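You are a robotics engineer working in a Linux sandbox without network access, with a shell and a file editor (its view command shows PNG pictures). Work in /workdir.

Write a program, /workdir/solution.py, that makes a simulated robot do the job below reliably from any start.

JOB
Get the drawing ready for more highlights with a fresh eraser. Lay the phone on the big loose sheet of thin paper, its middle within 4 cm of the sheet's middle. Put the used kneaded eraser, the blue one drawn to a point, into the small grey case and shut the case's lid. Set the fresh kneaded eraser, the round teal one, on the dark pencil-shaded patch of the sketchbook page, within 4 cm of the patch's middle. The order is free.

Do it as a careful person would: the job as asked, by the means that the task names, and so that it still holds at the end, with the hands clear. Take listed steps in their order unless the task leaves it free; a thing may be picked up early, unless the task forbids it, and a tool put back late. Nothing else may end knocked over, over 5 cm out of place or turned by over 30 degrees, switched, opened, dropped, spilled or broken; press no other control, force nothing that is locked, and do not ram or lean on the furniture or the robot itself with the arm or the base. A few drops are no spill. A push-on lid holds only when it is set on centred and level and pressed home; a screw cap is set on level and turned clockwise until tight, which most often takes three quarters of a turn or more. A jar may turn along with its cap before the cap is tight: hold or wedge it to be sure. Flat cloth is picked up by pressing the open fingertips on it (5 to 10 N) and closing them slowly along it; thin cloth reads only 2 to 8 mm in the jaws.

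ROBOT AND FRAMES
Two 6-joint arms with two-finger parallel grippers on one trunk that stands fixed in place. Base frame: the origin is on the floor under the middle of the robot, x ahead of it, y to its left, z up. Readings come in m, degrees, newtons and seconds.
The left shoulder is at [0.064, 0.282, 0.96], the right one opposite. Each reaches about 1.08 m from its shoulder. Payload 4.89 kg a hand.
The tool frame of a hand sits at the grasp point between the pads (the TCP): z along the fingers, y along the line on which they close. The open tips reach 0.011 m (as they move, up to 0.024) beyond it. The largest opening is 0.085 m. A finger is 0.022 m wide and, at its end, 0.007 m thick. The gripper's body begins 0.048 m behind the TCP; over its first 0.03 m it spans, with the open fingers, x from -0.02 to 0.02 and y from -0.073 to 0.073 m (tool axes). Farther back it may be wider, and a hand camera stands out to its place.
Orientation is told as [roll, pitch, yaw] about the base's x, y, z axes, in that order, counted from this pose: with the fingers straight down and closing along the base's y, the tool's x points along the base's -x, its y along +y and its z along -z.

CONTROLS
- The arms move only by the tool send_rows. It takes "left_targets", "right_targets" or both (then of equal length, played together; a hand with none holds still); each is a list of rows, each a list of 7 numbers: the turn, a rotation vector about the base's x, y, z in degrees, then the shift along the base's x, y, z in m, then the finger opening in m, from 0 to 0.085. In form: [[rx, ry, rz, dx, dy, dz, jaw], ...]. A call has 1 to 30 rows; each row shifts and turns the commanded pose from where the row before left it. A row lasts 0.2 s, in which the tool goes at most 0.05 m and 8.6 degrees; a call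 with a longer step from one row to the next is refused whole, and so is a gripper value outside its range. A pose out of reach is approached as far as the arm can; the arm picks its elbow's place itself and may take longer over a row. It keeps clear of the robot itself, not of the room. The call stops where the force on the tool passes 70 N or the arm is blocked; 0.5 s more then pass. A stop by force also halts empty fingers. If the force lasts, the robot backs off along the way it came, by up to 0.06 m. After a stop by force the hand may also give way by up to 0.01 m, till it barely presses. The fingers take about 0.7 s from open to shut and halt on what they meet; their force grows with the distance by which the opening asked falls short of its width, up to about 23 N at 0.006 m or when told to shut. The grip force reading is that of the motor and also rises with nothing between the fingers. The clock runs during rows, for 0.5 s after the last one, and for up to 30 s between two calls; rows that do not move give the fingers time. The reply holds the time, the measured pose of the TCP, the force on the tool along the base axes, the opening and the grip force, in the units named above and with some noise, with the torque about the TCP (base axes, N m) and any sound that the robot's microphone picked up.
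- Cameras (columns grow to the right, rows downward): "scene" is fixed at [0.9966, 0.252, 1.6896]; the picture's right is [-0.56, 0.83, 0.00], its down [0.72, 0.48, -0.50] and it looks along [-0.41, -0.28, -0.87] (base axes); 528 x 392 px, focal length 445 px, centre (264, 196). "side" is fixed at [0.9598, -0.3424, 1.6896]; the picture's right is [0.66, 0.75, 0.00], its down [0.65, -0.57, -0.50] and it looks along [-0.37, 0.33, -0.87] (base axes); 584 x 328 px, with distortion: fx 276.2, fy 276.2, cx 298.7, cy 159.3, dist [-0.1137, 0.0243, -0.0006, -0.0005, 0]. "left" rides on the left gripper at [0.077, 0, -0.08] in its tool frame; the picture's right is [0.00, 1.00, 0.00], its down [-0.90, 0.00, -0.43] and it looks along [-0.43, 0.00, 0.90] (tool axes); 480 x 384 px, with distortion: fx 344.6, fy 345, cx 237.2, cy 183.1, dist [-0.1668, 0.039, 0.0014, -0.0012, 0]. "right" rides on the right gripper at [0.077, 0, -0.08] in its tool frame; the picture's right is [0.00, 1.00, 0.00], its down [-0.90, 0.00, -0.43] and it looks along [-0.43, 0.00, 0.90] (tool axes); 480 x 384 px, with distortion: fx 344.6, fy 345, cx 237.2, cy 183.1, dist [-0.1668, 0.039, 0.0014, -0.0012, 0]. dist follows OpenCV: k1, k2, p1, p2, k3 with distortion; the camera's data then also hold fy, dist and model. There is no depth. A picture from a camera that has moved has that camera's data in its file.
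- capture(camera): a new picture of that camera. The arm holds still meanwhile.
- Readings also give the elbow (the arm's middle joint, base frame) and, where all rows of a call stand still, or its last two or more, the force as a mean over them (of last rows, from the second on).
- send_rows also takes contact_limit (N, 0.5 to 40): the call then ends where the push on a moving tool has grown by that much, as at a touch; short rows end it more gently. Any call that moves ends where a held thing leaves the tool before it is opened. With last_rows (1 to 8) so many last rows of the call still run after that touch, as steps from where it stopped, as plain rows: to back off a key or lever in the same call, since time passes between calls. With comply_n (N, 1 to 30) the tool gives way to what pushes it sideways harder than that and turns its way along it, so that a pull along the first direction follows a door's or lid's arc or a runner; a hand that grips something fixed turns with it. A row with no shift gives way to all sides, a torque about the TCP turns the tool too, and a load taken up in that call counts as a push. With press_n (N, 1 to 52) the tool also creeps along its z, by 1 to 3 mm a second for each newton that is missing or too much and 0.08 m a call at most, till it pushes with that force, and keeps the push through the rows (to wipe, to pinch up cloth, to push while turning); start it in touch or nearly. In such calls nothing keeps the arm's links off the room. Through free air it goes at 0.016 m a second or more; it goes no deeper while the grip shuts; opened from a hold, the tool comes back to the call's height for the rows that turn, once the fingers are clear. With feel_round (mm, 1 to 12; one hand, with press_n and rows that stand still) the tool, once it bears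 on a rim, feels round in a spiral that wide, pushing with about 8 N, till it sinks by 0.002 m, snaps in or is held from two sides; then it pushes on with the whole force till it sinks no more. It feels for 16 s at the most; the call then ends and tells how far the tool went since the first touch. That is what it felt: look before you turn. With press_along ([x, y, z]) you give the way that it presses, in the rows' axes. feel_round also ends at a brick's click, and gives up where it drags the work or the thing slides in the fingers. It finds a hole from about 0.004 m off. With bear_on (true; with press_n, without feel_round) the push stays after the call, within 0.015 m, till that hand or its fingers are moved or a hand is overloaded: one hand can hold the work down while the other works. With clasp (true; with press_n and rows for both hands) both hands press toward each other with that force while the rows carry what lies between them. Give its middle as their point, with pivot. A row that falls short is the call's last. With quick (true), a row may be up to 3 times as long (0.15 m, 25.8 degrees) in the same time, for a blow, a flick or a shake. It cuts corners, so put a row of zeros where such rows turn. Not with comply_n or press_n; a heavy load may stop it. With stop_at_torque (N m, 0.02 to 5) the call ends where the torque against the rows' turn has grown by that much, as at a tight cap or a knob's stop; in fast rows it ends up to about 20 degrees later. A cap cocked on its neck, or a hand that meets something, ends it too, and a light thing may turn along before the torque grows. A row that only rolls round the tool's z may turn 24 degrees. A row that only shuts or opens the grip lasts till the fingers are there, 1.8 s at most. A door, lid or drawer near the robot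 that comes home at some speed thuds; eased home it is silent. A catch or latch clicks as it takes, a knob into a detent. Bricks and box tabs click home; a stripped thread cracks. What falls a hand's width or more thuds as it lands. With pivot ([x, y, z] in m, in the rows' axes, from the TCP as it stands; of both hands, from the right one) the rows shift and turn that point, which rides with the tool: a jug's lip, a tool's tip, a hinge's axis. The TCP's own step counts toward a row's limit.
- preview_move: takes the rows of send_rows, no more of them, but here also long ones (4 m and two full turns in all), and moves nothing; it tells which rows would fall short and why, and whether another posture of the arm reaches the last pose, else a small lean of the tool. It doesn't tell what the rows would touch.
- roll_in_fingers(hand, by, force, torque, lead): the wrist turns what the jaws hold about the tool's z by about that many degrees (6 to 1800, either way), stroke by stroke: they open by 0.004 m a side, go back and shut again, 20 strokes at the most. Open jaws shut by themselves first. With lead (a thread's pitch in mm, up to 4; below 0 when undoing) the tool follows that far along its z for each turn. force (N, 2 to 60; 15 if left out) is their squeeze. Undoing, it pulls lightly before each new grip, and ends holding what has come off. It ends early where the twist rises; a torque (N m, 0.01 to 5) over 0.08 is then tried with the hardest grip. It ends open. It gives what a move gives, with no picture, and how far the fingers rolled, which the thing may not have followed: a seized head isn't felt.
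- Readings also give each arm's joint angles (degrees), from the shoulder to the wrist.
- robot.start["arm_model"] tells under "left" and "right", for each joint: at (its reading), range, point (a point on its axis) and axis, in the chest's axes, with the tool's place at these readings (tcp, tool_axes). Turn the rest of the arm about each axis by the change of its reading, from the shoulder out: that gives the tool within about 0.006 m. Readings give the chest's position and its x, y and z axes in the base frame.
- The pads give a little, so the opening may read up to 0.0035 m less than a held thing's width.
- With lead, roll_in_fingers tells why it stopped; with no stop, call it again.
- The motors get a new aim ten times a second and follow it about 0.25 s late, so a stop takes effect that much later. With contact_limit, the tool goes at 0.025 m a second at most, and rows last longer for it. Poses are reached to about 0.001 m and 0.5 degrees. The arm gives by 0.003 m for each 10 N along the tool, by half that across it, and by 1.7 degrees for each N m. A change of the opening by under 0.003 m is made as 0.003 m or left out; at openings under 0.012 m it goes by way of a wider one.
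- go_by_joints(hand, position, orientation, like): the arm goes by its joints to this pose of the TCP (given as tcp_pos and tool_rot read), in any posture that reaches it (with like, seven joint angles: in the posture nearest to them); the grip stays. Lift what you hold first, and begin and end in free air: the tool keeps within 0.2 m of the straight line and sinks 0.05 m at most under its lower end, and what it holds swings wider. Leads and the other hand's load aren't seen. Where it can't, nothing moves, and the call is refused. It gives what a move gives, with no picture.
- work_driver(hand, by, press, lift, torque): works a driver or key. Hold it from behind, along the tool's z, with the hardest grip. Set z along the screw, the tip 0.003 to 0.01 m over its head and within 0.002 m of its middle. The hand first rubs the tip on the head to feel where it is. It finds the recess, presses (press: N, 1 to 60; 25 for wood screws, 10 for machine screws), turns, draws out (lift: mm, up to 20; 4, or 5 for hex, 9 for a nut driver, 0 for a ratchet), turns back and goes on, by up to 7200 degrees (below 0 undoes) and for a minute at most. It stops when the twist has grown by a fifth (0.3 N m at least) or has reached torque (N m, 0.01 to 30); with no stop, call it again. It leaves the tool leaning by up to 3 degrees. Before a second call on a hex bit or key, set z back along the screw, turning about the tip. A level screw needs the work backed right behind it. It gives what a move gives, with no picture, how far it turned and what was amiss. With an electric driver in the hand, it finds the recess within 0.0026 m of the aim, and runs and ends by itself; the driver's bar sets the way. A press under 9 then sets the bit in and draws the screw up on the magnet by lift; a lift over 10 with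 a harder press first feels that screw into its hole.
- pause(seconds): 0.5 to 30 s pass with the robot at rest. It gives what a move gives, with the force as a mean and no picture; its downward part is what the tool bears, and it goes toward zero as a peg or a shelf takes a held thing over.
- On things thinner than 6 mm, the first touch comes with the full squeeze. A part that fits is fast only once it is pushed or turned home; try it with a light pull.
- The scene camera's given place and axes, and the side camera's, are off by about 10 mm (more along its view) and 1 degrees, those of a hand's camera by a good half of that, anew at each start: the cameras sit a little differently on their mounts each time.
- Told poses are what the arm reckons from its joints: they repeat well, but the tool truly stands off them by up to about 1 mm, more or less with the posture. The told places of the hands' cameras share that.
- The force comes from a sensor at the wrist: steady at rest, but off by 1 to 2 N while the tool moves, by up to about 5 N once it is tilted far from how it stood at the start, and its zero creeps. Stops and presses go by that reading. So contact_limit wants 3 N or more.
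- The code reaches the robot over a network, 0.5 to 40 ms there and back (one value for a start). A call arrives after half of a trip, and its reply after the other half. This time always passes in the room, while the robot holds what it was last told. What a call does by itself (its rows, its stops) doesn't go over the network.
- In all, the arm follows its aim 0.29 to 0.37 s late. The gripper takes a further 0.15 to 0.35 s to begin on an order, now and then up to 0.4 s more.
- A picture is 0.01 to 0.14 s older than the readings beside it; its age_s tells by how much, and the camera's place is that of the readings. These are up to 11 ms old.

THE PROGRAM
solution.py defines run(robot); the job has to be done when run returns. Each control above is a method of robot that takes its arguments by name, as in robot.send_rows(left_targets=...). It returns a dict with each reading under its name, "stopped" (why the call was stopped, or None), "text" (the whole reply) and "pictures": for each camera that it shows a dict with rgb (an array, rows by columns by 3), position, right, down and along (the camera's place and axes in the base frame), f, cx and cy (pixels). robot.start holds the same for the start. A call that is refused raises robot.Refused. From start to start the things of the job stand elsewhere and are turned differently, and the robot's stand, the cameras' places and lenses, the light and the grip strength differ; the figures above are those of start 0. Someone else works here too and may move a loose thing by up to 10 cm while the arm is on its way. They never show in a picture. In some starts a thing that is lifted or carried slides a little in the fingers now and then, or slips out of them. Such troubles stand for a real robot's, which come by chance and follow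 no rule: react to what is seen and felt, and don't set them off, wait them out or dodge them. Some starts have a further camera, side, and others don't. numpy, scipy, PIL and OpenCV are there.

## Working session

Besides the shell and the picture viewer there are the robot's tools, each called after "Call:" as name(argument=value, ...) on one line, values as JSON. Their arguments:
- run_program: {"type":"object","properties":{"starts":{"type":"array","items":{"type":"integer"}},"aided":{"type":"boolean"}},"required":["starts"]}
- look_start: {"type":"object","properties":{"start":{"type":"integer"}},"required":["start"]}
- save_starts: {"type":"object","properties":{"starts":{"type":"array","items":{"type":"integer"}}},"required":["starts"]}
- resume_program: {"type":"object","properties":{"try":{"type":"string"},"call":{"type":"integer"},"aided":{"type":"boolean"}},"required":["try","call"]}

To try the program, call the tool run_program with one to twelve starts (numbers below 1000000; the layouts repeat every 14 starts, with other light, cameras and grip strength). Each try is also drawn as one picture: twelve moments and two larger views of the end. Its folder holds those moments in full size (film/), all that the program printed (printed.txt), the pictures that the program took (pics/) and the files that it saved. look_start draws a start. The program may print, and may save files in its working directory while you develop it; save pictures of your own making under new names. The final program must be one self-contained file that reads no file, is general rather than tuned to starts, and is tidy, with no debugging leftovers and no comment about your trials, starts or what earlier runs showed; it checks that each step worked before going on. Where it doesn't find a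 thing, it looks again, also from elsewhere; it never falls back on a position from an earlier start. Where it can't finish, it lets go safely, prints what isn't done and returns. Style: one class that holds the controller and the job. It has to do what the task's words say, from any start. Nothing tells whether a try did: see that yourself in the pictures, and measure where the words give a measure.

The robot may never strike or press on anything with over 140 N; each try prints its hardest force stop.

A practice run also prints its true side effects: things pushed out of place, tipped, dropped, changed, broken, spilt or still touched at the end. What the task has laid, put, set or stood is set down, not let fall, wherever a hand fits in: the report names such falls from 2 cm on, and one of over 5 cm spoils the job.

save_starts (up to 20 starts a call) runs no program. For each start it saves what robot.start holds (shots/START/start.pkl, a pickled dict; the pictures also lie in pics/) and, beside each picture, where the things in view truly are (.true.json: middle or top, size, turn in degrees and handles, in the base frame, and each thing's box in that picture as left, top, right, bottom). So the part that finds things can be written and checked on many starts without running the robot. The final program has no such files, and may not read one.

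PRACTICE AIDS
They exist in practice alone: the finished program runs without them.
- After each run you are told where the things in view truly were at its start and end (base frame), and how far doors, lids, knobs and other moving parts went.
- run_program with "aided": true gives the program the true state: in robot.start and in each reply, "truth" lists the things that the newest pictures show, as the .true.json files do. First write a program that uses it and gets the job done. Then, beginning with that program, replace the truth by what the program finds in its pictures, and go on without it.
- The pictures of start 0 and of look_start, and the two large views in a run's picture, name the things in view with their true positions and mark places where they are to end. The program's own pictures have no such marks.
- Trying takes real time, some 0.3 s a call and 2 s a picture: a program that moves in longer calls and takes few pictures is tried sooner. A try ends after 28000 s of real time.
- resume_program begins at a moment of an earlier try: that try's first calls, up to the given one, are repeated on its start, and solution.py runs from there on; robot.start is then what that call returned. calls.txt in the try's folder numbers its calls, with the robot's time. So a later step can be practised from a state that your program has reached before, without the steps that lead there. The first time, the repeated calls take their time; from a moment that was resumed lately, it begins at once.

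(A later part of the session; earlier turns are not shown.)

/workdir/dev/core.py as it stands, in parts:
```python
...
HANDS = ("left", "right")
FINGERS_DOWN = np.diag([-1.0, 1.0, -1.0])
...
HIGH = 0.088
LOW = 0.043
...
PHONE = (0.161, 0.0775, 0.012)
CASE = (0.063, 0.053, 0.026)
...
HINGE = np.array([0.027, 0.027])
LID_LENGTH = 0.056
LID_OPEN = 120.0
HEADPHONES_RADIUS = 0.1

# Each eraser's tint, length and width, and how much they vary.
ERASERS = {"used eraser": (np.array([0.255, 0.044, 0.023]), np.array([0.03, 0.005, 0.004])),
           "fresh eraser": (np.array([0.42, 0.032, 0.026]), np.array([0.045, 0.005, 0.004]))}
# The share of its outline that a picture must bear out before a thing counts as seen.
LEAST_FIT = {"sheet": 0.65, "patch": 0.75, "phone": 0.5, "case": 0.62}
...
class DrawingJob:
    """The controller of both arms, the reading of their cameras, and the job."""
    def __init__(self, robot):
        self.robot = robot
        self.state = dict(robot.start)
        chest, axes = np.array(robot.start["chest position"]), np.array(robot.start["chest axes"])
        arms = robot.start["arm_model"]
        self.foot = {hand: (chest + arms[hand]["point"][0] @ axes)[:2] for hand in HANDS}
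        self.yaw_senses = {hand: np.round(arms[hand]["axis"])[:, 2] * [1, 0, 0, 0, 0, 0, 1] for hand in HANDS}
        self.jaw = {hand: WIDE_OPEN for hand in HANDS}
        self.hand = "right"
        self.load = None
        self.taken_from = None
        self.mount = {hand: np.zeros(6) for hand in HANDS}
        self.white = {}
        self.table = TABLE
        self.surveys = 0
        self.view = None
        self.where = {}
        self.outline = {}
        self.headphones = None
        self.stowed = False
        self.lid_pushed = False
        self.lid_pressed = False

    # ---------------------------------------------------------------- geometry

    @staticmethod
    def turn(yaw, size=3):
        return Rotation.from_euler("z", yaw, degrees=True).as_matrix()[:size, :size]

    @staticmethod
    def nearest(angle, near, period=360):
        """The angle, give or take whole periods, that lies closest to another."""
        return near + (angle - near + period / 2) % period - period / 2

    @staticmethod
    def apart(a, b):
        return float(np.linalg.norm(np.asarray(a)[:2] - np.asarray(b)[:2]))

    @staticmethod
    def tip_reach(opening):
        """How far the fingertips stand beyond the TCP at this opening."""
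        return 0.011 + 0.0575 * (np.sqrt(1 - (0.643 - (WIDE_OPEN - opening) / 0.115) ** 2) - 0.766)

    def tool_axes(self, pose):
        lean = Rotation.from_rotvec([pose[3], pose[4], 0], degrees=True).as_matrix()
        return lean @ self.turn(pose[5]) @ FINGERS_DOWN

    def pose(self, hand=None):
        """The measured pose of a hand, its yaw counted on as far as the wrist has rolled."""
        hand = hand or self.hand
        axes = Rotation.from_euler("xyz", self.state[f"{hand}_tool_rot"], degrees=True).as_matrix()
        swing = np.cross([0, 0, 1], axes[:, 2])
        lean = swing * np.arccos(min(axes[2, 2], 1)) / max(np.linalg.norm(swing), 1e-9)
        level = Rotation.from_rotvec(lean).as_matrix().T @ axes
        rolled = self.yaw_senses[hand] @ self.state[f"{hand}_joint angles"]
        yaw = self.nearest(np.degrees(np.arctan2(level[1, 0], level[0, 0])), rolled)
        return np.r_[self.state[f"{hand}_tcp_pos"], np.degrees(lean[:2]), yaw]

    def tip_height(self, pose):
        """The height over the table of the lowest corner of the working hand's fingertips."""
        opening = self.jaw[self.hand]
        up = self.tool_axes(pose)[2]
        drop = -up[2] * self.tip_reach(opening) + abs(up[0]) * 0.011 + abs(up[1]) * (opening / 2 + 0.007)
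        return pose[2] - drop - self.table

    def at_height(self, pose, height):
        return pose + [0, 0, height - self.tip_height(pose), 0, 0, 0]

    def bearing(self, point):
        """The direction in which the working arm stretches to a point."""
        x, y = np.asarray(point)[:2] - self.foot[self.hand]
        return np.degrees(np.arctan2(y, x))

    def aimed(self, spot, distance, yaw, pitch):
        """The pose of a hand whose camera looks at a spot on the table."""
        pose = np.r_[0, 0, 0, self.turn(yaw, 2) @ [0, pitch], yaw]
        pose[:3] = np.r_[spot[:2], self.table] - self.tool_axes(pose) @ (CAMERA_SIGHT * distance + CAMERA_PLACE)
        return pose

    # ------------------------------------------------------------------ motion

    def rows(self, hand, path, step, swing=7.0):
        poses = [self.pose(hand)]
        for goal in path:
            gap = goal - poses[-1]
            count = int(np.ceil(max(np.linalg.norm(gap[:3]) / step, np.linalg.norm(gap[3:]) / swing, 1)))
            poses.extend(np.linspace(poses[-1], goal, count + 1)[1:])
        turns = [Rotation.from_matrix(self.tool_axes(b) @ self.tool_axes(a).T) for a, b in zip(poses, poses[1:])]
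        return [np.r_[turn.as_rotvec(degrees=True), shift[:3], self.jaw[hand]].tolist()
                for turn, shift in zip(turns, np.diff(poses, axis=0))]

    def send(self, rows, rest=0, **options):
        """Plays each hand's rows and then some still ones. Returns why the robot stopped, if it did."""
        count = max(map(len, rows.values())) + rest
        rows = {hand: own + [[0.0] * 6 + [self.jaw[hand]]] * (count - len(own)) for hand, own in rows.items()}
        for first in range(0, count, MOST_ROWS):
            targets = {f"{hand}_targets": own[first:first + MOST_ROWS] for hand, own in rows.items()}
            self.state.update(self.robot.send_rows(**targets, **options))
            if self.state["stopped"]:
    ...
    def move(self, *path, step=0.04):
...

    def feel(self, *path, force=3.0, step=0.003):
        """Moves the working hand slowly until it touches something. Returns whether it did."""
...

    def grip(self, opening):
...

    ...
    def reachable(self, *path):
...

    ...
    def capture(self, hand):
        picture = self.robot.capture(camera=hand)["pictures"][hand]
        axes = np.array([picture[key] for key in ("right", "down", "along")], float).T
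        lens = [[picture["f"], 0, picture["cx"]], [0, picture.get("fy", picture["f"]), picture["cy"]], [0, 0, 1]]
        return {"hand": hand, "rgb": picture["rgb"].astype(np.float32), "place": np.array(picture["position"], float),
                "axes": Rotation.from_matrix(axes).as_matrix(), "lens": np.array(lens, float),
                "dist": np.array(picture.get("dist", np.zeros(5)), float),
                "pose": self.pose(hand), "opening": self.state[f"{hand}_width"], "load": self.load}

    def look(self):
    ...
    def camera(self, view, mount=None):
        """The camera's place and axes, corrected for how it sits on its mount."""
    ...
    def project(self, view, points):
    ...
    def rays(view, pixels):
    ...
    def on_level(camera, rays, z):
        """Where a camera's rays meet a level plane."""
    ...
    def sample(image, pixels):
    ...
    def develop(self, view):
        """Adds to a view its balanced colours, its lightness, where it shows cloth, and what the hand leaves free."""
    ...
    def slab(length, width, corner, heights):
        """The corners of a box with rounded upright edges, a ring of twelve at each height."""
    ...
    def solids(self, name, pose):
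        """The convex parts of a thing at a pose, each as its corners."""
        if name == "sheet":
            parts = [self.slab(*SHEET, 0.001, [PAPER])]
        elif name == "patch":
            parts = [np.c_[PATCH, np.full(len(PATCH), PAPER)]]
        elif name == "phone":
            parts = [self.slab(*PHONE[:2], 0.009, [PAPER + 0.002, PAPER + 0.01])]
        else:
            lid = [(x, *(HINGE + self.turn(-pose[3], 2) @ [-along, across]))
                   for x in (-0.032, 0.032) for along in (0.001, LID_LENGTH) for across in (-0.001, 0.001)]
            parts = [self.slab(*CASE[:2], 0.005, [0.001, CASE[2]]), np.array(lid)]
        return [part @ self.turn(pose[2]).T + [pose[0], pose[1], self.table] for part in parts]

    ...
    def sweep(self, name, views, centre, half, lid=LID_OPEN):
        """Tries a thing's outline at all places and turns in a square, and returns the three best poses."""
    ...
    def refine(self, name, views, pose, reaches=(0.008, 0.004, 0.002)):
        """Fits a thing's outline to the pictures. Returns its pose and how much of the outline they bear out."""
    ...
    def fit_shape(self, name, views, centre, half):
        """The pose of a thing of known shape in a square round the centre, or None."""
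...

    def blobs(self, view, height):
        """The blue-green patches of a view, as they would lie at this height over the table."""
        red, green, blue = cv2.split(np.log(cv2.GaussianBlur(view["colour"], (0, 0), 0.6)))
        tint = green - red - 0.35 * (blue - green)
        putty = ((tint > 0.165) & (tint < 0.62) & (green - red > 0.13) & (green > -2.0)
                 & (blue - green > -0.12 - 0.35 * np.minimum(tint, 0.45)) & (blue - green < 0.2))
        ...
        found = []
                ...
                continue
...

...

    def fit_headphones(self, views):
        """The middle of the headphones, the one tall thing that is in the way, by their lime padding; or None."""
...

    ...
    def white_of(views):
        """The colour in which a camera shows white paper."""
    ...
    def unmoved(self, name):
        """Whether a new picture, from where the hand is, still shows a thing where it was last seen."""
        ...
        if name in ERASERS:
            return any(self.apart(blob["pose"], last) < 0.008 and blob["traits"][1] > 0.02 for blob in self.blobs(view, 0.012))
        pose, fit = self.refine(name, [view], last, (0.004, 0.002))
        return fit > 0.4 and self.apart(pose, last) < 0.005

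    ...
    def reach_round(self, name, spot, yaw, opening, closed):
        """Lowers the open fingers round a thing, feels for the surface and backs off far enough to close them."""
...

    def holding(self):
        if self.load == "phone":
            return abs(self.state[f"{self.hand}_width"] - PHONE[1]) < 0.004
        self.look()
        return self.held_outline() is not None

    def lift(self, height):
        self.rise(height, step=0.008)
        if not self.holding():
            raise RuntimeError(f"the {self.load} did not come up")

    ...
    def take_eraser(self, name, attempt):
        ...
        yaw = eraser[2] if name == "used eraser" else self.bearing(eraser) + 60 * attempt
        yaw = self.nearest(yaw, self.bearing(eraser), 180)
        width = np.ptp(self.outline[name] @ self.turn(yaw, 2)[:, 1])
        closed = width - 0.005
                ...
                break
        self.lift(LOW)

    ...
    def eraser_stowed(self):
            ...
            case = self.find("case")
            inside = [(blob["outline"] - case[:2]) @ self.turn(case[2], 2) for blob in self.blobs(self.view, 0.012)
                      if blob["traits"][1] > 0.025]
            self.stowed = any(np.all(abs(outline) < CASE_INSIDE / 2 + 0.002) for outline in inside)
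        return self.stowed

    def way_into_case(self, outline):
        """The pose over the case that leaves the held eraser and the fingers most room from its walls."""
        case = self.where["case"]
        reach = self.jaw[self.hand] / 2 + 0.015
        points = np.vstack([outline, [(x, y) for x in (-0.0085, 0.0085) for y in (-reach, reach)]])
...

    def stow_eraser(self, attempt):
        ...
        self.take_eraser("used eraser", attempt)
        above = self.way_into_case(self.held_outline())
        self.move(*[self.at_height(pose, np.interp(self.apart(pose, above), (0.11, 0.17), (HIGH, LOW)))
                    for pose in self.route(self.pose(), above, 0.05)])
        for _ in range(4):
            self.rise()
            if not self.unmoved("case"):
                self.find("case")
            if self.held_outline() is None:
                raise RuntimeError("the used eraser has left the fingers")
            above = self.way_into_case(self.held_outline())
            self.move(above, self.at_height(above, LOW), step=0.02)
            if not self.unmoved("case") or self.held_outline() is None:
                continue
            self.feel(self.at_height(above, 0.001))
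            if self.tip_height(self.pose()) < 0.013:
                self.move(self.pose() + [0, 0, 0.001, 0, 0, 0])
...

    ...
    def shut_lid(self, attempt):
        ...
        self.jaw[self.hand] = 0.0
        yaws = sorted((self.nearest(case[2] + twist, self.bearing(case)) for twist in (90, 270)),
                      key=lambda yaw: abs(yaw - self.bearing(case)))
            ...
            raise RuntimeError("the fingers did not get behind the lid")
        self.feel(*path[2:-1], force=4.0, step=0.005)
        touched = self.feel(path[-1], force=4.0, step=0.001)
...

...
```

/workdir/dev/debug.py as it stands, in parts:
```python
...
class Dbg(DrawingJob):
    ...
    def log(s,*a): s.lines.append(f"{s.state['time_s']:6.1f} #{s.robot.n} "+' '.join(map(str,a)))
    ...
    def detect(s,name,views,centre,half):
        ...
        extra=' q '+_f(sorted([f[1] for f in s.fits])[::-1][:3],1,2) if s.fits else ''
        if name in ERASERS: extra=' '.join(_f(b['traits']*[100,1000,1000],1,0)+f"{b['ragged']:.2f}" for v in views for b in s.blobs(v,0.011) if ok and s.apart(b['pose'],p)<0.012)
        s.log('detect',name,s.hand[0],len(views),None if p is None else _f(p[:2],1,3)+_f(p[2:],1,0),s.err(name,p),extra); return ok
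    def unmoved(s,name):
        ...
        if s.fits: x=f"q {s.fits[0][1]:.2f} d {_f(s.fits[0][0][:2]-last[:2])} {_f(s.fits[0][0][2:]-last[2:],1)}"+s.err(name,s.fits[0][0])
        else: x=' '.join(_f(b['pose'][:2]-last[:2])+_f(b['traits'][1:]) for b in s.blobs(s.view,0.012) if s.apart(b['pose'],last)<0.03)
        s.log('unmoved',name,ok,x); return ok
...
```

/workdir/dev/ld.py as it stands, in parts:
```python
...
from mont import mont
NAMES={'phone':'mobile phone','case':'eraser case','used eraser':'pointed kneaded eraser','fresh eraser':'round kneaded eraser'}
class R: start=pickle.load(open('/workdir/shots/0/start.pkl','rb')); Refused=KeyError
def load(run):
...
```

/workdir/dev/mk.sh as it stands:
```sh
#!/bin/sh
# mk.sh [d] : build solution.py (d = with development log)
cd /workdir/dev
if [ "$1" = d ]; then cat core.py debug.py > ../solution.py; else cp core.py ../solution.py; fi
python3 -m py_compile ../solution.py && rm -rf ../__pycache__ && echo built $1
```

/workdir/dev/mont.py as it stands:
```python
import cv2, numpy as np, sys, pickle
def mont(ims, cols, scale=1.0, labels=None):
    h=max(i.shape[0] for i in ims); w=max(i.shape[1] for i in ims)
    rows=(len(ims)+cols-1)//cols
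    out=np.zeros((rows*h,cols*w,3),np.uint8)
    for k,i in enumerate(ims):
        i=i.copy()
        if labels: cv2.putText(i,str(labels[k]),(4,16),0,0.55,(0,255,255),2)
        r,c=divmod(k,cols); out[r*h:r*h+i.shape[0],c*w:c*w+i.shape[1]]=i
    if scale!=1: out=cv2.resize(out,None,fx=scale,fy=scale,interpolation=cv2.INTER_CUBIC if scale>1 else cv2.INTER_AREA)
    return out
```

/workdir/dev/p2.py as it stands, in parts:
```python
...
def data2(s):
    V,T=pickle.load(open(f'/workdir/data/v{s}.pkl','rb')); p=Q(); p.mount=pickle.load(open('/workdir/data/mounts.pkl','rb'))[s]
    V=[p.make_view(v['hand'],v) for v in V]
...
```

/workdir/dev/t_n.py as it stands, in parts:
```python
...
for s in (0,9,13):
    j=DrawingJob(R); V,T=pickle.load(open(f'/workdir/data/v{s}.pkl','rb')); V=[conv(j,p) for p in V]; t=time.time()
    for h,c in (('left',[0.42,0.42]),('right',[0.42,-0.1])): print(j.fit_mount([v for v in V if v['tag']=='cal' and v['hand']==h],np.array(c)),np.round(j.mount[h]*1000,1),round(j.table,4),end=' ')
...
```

View /workdir/dev/a.png

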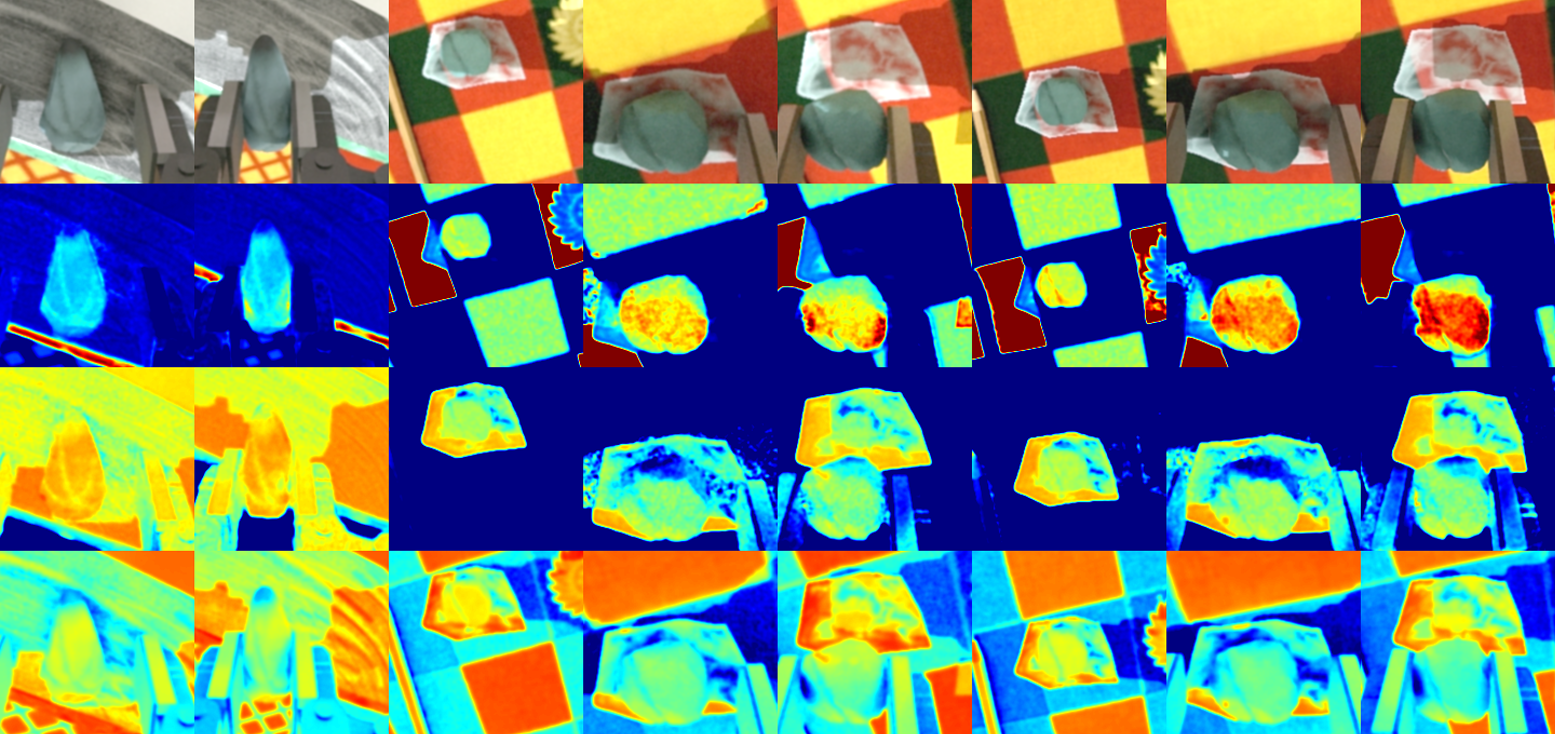

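```bash
cd /workdir/dev; cat > t_3.py <<'E'
from ld import *
j,V=load('013_start5'); ims=[]
for v in V:
    if v['n'] in (81,139,68):
        t=v['T']['eraser case']; c=np.array(t['centre'][:2]); s=np.arange(-250,251)*0.0002
        X,Y=np.meshgrid(s,s); P=np.stack([X,Y],-1)@j.turn(t['yaw'],2).T+c
        im=j.sample(v['rgb'],j.project(v,np.dstack([P,np.full_like(X,0.787)])))
        im=np.clip(im[...,::-1]*1.6,0,255).astype(np.uint8).copy()
        for k in range(0,501,50): 
            for q in range(0,501,50): cv2.circle(im,(k,q),1,(0,0,255),-1)
        cv2.drawMarker(im,(250,250),(255,0,0)); ims.append(im)
cv2.imwrite('a.png',mont(ims,3,1.0))
E
python3 t_3.py
```

```text
(no output)
```

View /workdir/dev/a.png

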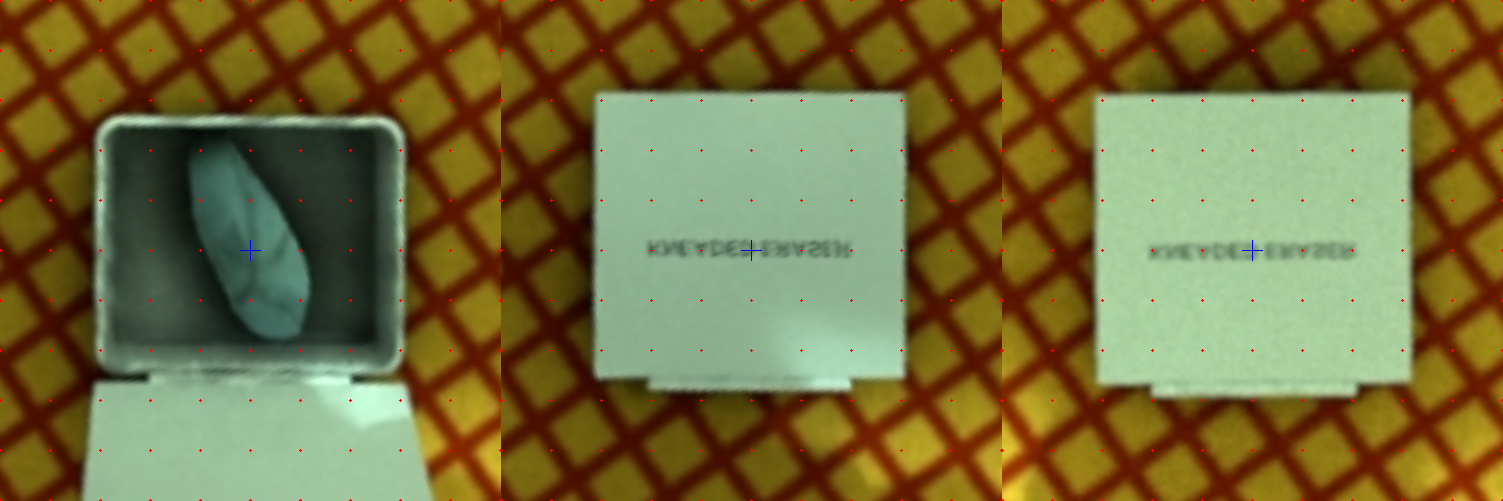

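```bash
cd /workdir/dev; cat > ed.py <<'E'
class Ed:
    def __init__(s,f='core.py'): s.f=f; s.t=open(f).read()
    def __call__(s,a,b):
        assert s.t.count(a)==1,(s.t.count(a),a)
        s.t=s.t.replace(a,b)
    def between(s,a,b,new):
        assert s.t.count(a)==1,(s.t.count(a),a); i=s.t.index(a); k=s.t.index(b,i+1)
        s.t=s.t[:i]+new+s.t[k:]
    def save(s): open(s.f,'w').write(s.t)
E
python3 - <<'E'
from ed import Ed
rep=Ed()
rep('LID_LENGTH = 0.056','LID_LENGTH = 0.0585')
rep.between("# Each eraser's tint",'# The share of its','''# For each eraser: the range of its tint and its least blueness; its usual tint, length and width, and their
# spread; the opening with which the fingers come round it, and the one from which they begin to squeeze.
ERASERS = {
    "used eraser": {"tints": (0.165, 0.55), "blue": -0.3, "usual": (0.26, 0.044, 0.023),
                    "spread": (0.03, 0.005, 0.004), "opening": 0.045, "squeeze": 0.018},
    "fresh eraser": {"tints": (0.31, 0.9), "blue": -0.58, "usual": (0.45, 0.031, 0.026),
                     "spread": (0.05, 0.004, 0.004), "opening": 0.05, "squeeze": 0.027},
}
''')
rep('''                   for x in (-0.032, 0.032) for along in (0.001, LID_LENGTH) for across in (-0.001, 0.001)]
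            parts = [self.slab(*CASE[:2], 0.005, [0.001, CASE[2]]), np.array(lid)]
''','''                   for x in (-0.031, 0.031) for along in (0.001, LID_LENGTH) for across in (-0.001, 0.001)]
            hinge = self.slab(0.04, 0.003, 0.0005, [-0.001, 0.001]) + [0, *HINGE]
            parts = [self.slab(*CASE[:2], 0.005, [0.001, CASE[2]]), np.array(lid), hinge]
''')
rep.between('    def blobs(self','    def fit_headphones','''    @staticmethod
    def putty(name, view):
        """Where a view shows the colour of this eraser, and the view's blue-green tint."""
        red, green, blue = cv2.split(np.log(cv2.GaussianBlur(view["colour"], (0, 0), 0.7)))
        tint = green - red - 0.35 * (blue - green)
        low, high = ERASERS[name]["tints"]
        mask = ((tint > low) & (tint < high) & (green - red > 0.1) & (green > -2.4)
                & (blue - green > ERASERS[name]["blue"]) & (blue - green < 0.2))
        disc = cv2.getStructuringElement(cv2.MORPH_ELLIPSE, (5, 5))
        return cv2.morphologyEx(mask.astype(np.uint8), cv2.MORPH_OPEN, disc) * (view["between"] > 0), tint

    def blobs(self, name, view, height):
        """The patches of an eraser's colour in a view, as they would lie at this height over the table."""
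        mask, tint = self.putty(name, view)
        found = []
        for contour in cv2.findContours(mask, cv2.RETR_EXTERNAL, cv2.CHAIN_APPROX_NONE)[0]:
            if cv2.contourArea(contour) < 30:
                continue
            rim = self.on_level(self.camera(view), self.rays(view, contour[:, 0]), self.table + height)
            hull = cv2.convexHull((1000 * rim).astype(np.float32))
            moments = cv2.moments(hull)
            if moments["m00"] < 100:
                continue
            inertia = np.array([[moments["mu20"], moments["mu11"]], [moments["mu11"], moments["mu02"]]])
            spread, axes = np.linalg.eigh(inertia / moments["m00"])
            x, y = axes[:, 1]
            skew = np.dot([moments[key] for key in ("mu30", "mu21", "mu12", "mu03")],
                          [x ** 3, 3 * x * x * y, 3 * x * y * y, y ** 3])
            inside = cv2.drawContours(np.zeros_like(mask), [contour], 0, 1, -1) > 0
            found.append({"pose": np.r_[np.array([moments["m10"], moments["m01"]]) / moments["m00"] / 1000,
                                        np.degrees(np.arctan2(y, x)) + 180 * (skew < 0)],
                          "traits": np.r_[np.median(tint[inside]), 4 * np.sqrt(spread[::-1]) / 1000],
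                          "ragged": 1 - cv2.contourArea(contour) / cv2.contourArea(cv2.convexHull(contour)),
                          "outline": hull[:, 0] / 1000})
        return found

    def fit_eraser(self, name, views, centre, half):
        """The pose of an eraser in a square round the centre, its yaw toward its thinner end; or None."""
        def misfit(blob, kind=name):
            odd = (blob["traits"] - ERASERS[kind]["usual"]) / ERASERS[kind]["spread"]
            return odd @ odd + (blob["ragged"] / 0.1) ** 2

        blobs = [blob for view in views for blob in self.blobs(name, view, 0.011)
                 if max(abs(blob["pose"][:2] - centre[:2])) < half
                 and misfit(blob) <= min(18, *(misfit(blob, kind) for kind in ERASERS))
                 and (self.headphones is None or self.apart(blob["pose"], self.headphones) > HEADPHONES_RADIUS)]
        return min(blobs, key=misfit)["pose"] if blobs else None

    def shows_eraser(self, name, spot, height):
        """Whether the last view shows an eraser's colour round a spot at this height over the table."""
        steps = np.linspace(-0.005, 0.005, 7)
        points = np.array([[(spot[0] + x, spot[1] + y, self.table + height) for x in steps] for y in steps])
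        return self.sample(self.putty(name, self.view)[0], self.project(self.view, points)).mean() > 0.6

    def held_outline(self):
        """The outline of the used eraser between the fingers in the last view, from the TCP in the hand's yaw."""
        pose = self.view["pose"]
        for blob in self.blobs("used eraser", self.view, self.tip_height(pose) + 0.005):
            if self.apart(blob["pose"], pose) < 0.016 and blob["traits"][1] > 0.03:
                outline = (blob["outline"] - pose[:2]) @ self.turn(pose[5], 2)
                toward_point = self.turn(self.where["used eraser"][2] - self.taken_from[5], 2)[:, 0]
                blackened_point = outline[np.argmax(outline @ toward_point)] + 0.003 * toward_point
                return np.vstack([outline, blackened_point])
        raise RuntimeError("the used eraser does not sit between the fingers")

''')
rep('''        self.outline = {}
''','')
rep('''            return any(self.apart(blob["pose"], last) < 0.008 and blob["traits"][1] > 0.02 for blob in self.blobs(view, 0.012))
''','''            return self.shows_eraser(name, last, 0.014)
''')
rep.between('    def holding(self','    def lift(','''    def holding(self):
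        """Whether the load is still in the fingers: the phone by its width, an eraser by sight or by the squeeze."""
        if self.load == "phone":
            return abs(self.state[f"{self.hand}_width"] - PHONE[1]) < 0.004
        pose = self.look()["pose"]
        seen = self.shows_eraser(self.load, pose, self.tip_height(pose) + 0.01)
        return seen or self.state[f"{self.hand}_grasp_force"] > 1.2

''')
rep.between('        yaw = self.nearest(yaw, self.bearing(eraser), 180)\n','        self.lift(LOW)','''        opening, squeeze = ERASERS[name]["opening"], ERASERS[name]["squeeze"]
        self.reach_round(name, eraser, self.nearest(yaw, self.bearing(eraser), 180), opening, squeeze)
        while squeeze > 0.011:
            self.grip(squeeze)
            squeeze -= 0.0031
            if self.state[f"{self.hand}_grasp_force"] > 1.8:
                break
''')
rep('''            inside = [(blob["outline"] - case[:2]) @ self.turn(case[2], 2) for blob in self.blobs(self.view, 0.012)
                      if blob["traits"][1] > 0.025]
''','''            inside = [(blob["outline"] - case[:2]) @ self.turn(case[2], 2)
                      for blob in self.blobs("used eraser", self.view, 0.012) if blob["traits"][1] > 0.025]
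''')
rep('self.jaw[self.hand] / 2 + 0.015','self.jaw[self.hand] / 2 + 0.014')
rep('''            if self.held_outline() is None:
                raise RuntimeError("the used eraser has left the fingers")
            above = self.way_into_case(self.held_outline())
            self.move(above, self.at_height(above, LOW), step=0.02)
            if not self.unmoved("case") or self.held_outline() is None:
                continue
            self.feel(self.at_height(above, 0.001))
''','''            above = self.way_into_case(self.held_outline())
            self.move(above, self.at_height(above, LOW), step=0.02)
            if not self.unmoved("case"):
                continue
            self.feel(self.at_height(above, -0.003))
''')
rep.between('        yaws = sorted((self.nearest(case[2] + twist','        self.feel(*path[2:-1]','''        for askew in sorted(range(-160, 181, 20), key=abs):
            yaw = self.nearest(case[2] + 90 + askew, self.bearing(case))
            path = [self.at_height(np.r_[case[:2] + self.turn(case[2], 2) @ [0, behind], 0, 0, 0, yaw], height)
                    for behind, height in ((0.08, HIGH), (0.08, 0.062), (0.025, 0.062), (0.01, 0.06),
                                           (-0.002, 0.048), (-0.008, 0.038), (-0.01, 0.034), (-0.01, 0.018))]
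            if abs(yaw - self.bearing(case)) < 145 and self.reachable(*path):
                break
        else:
            raise RuntimeError("the lid is out of reach")
        self.move(path[0])
        if self.feel(path[1], force=4.0, step=0.005) or (abs(askew) <= 60 and not self.unmoved("case")):
            raise RuntimeError("the fingers did not get behind the lid")
        self.lid_pushed, self.lid_pressed = True, False
''')
rep.save()
d=Ed('debug.py')
d("for b in s.blobs(v,0.011) if ok","for b in s.blobs(name,v,0.011) if ok")
d("for b in s.blobs(s.view,0.012) if","for b in s.blobs(name,s.view,0.012) if")
d.save()
E
./mk.sh d; cat > t_4.py <<'E'
from ld import *
np.set_printoptions(precision=2,suppress=True,linewidth=200)
def allviews():
    for run in sys.argv[1:]:
        for r in sorted(glob.glob('/workdir/runs/'+run)):
            j,V=load(r.split('/')[-1]); yield r.split('/')[-1],j,[j.develop(v) for v in V[12:]]
for r,j,V in allviews():
    for name in ERASERS:
        rows=[];X=[]
        for v in V:
            t=v['T'].get(NAMES[name])
            if t is None or v['load'] or v['pose'][2]<0.85: continue
            for b in j.blobs(name,v,0.011):
                odd=(b['traits']-ERASERS[name]['usual'])/ERASERS[name]['spread']; m=odd@odd+(b['ragged']/0.1)**2
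                if j.apart(b['pose'],t['centre'])<0.02: rows.append([*(b['traits']*[100,1000,1000]),b['ragged'],m,1000*j.apart(b['pose'],t['centre']),b['pose'][2]%360])
                elif m<30 and j.apart(b['pose'],j.headphones)>0.1: X.append((v['n'],np.round(b['pose'][:2],2),round(m)))
        rows=np.array(rows); print(r,name,len(rows),'med',np.median(rows,0),'misfits',np.sort(rows[:,4]).round().astype(int),X)
    for v in V:
        if v['pose'][2]>0.87 and not v['load'] and j.apart(v['place'],j.where['case'])<0.08:
            j.lid_pushed=True; p=j.fit_shape('case',[v],j.where['case'],0.13); t=v['T']['eraser case']
            print('  case',v['n'],(p[:2]-t['centre'][:2])*1000,round(j.nearest(p[2]-t['yaw'],0),1),round(p[3]),round(j.refine('case',[v],p)[1],2))
E
python3 t_4.py '013_*'
```

```text
built d
013_start5 used eraser 6 med [ 26.57  45.49  24.67   0.05   0.51   1.21 114.69] misfits [0 0 0 1 3 6] [(23, array([0.85, 0.17]), 20)]
013_start5 fresh eraser 6 med [ 43.91  29.52  27.67   0.03   0.75   1.22 263.58] misfits [1 1 1 1 2 2] [(21, array([ 0.61, -0.25]), 26), (24, array([ 0.61, -0.25]), 24), (24, array([ 0.56, -0.25]), 27)]
  case 28 [-0.1  -0.54] 0.4 119 1.0
  case 41 [-0.01 -0.71] 0.4 120 1.0
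  case 68 [-0.09 -0.59] 0.4 119 1.0
  case 71 [-0.09 -0.66] 0.3 119 1.0
  case 81 [-0.88 -3.38] -179.6 1 0.81
  case 139 [-0.25 -2.66] 179.8 2 0.81
013_start9 used eraser 12 med [ 28.18  45.98  31.97   0.19   9.52   2.04 116.5 ] misfits [ 1  1  1  5  8  9 10 17 17 21 29 57] [(190, array([ 0.65, -0.17]), 26)]
013_start9 fresh eraser 9 med [43.19 28.64 20.71  0.03  2.47  2.73 57.77] misfits [ 0  1  2  2  2  3  3 25 26] [(21, array([ 0.61, -0.2 ]), 28), (21, array([ 0.56, -0.2 ]), 30), (186, array([ 0.28, -0.17]), 25)]
  case 28 [0.31 0.67] 0.3 120 0.96
  case 57 [0.24 0.78] 0.2 120 0.95
  case 60 [0.44 0.7 ] 0.3 120 0.94
  case 68 [0.23 0.79] 0.3 120 0.97
  case 76 [0.38 0.73] 0.3 120 0.95
  case 84 [0.3  0.74] 0.4 120 0.95
  case 92 [0.14 0.76] 0.3 120 0.94
  case 100 [0.36 0.76] 0.3 120 0.94
  case 108 [0.46 0.55] 0.2 120 0.95
  case 186 [-0.75 -0.4 ] 0.2 119 0.96
```

```bash
cd /workdir/dev; cat > t_5.py <<'E'
from ld import *
j,V=load('013_start5')
for v in V:
    if v['n'] in (81,139):
        j.develop(v); t=v['T']['eraser case']
        for lid in (0,20,45):
            p,q=j.refine('case',[v],np.r_[t['centre'][:2],t['yaw'],lid]); print(lid,np.round((p[:2]-t['centre'][:2])*1000,1),np.round(p[2:],1),round(q,2))
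j,V=load('013_start9'); ims=[];L=[]
for v in V[12:]:
    j.develop(v); t=v['T'].get('pointed kneaded eraser')
    if t is None or v['load'] or v['pose'][2]<0.85: continue
    for b in j.blobs('used eraser',v,0.011):
        if j.apart(b['pose'],t['centre'])<0.02 and len(ims)<21:
            c=j.project(v,np.array(t['centre'])).astype(int); sl=np.s_[max(c[1]-70,0):c[1]+70,max(c[0]-70,0):c[0]+70]
            m,tint=j.putty('used eraser',v)
            ims+=[np.clip((v['colour'][...,::-1]**0.6)*300,0,255).astype(np.uint8)[sl],cv2.applyColorMap(np.clip(tint/0.5*255,0,255).astype(np.uint8),cv2.COLORMAP_JET)[sl],np.dstack([m*255]*3)[sl]]; L+=[v['n']]*3
cv2.imwrite('a.png',mont(ims,9,1.2,L))
E
python3 t_5.py
```

```text
0 [-0.3 -0.2] [-9.9  0.8] 1.0
20 [-0.3 -0.2] [-10.    1.4] 1.0
45 [-0.4 -0.2] [-10.    2.3] 1.0
0 [0.4 0.4] [-10.4   0.4] 1.0
20 [0.4 0.4] [-10.5   0.8] 1.0
45 [0.2 0.7] [-10.6   3.3] 1.0
```

View /workdir/dev/a.png

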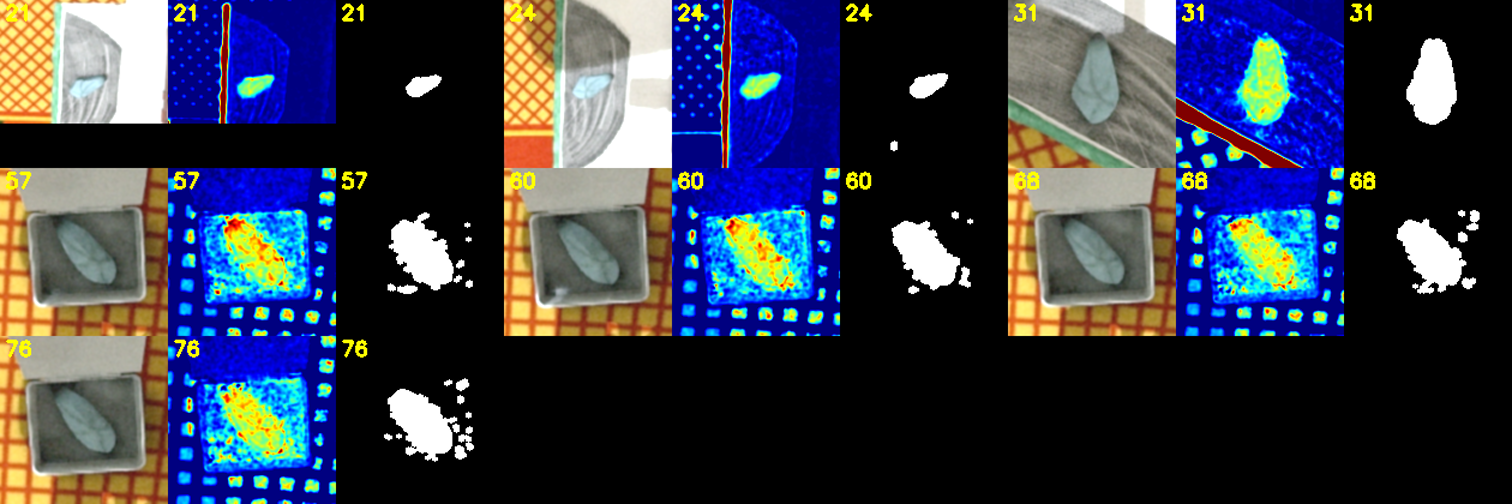

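```bash
cd /workdir/dev; cat > t_6.py <<'E'
from ld import *
np.set_printoptions(precision=2,suppress=True,linewidth=200)
def conv(j,p):
    class Rb:
        def capture(s,camera): return {'pictures':{camera:p}}
    j.robot=Rb(); h=p['hand']; pos,Rm=p['tcp']
    j.state[h+'_tcp_pos']=pos; j.state[h+'_tool_rot']=Rotation.from_matrix(Rm@FINGERS_DOWN).as_euler('xyz',degrees=True); j.state[h+'_width']=p['w']
    v=j.capture(h); v['tag']=p['tag']; return v
def stat(j,v,t):
    j.develop(v); tint=cv2.GaussianBlur(j.putty('used eraser',v)[1],(0,0),1.5)
    X,Y=np.meshgrid(np.arange(-26,27)/1000,np.arange(-21,22)/1000); P=np.stack([X,Y],-1)@j.turn(t['yaw'],2).T+t['centre'][:2]
    px=j.project(v,np.dstack([P,np.full_like(X,0.774)])); return np.percentile(j.sample(tint,px),[20,50,75,85,95])
M=pickle.load(open('/workdir/data/mounts.pkl','rb'))
for s in (0,6,9,13,24):
    j=DrawingJob(R); V,T=pickle.load(open(f'/workdir/data/v{s}.pkl','rb')); V=[conv(j,p) for p in V]; j.mount=M[s]
    for h in HANDS: j.white[h]=j.white_of([v for v in V if v['hand']==h and v['tag']=='survey'])
    print(s,[stat(j,v,T['eraser case']) for v in V if v['tag']=='case'][:3])
for r,ns in (('013_start5',(28,68,71)),('013_start9',(28,57,186))):
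    j,V=load(r); print(r,[stat(j,v,v['T']['eraser case']) for v in V if v['n'] in ns])
E
python3 t_6.py
```

```text
0 [array([0.11, 0.12, 0.13, 0.14, 0.19]), array([0.12, 0.13, 0.14, 0.15, 0.17]), array([0.11, 0.11, 0.13, 0.14, 0.19])]
6 [array([0.06, 0.07, 0.08, 0.1 , 0.14]), array([0.07, 0.08, 0.1 , 0.12, 0.17]), array([0.06, 0.07, 0.08, 0.11, 0.17])]
9 [array([0.08, 0.09, 0.1 , 0.11, 0.13]), array([0.09, 0.1 , 0.12, 0.13, 0.18]), array([0.08, 0.09, 0.1 , 0.11, 0.15])]
13 [array([0.09, 0.1 , 0.11, 0.11, 0.13]), array([0.09, 0.1 , 0.11, 0.12, 0.15]), array([0.07, 0.08, 0.09, 0.1 , 0.12])]
24 [array([0.04, 0.05, 0.09, 0.1 , 0.12]), array([0.03, 0.06, 0.12, 0.14, 0.19]), array([0.03, 0.05, 0.11, 0.13, 0.15])]
013_start5 [array([0.11, 0.11, 0.12, 0.12, 0.15]), array([0.12, 0.16, 0.28, 0.29, 0.31]), array([0.13, 0.18, 0.29, 0.31, 0.33])]
013_start9 [array([0.08, 0.1 , 0.12, 0.13, 0.16]), array([0.14, 0.2 , 0.29, 0.31, 0.34]), array([0.13, 0.2 , 0.3 , 0.33, 0.36])]
```

```bash
cd /workdir/dev; python3 - <<'E'
from ed import Ed
rep=Ed()
rep('"tints": (0.165, 0.55)','"tints": (0.18, 0.55)')
rep.between('            inside = [(blob["outline"] - case[:2])','        return self.stowed','''            floor = np.stack(np.meshgrid(np.arange(-26, 27), np.arange(-21, 22), [0]), -1)[:, :, 0] / 1000
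            pixels = self.project(self.view, floor @ self.turn(case[2]).T + [case[0], case[1], self.table + 0.014])
            tint = self.sample(cv2.GaussianBlur(self.putty("used eraser", self.view)[1], (0, 0), 1.5), pixels)
            self.stowed = bool(np.percentile(tint, 85) > 0.215)
''')
rep('''            guesses += self.sweep(name, views, centre, half, lid=0.0)
''','''            guesses += [pose + [0, 0, flip, 0] for pose in self.sweep(name, views, centre, half, 0.0) for flip in (0, 180)]
''')
rep('for lid in (0, 20, 45, 70, 95)]','for lid in (0, 45, 70, 95)]')
rep.save()
E
./mk.sh d; cat > lg.py <<'E'
import sys,glob,re
pat=sys.argv[2] if len(sys.argv)>2 else 'TROUBLE|HEARD|feel|held|way|grip|cpu'
for f in sorted(glob.glob(f'/workdir/runs/{sys.argv[1]}/log.txt')):
    print('##',f.split('/')[-2])
    for l in open(f):
        if re.search(pat,l): print(l.rstrip()[:int(sys.argv[3]) if len(sys.argv)>3 else 170])
E
```

```text
built d
```

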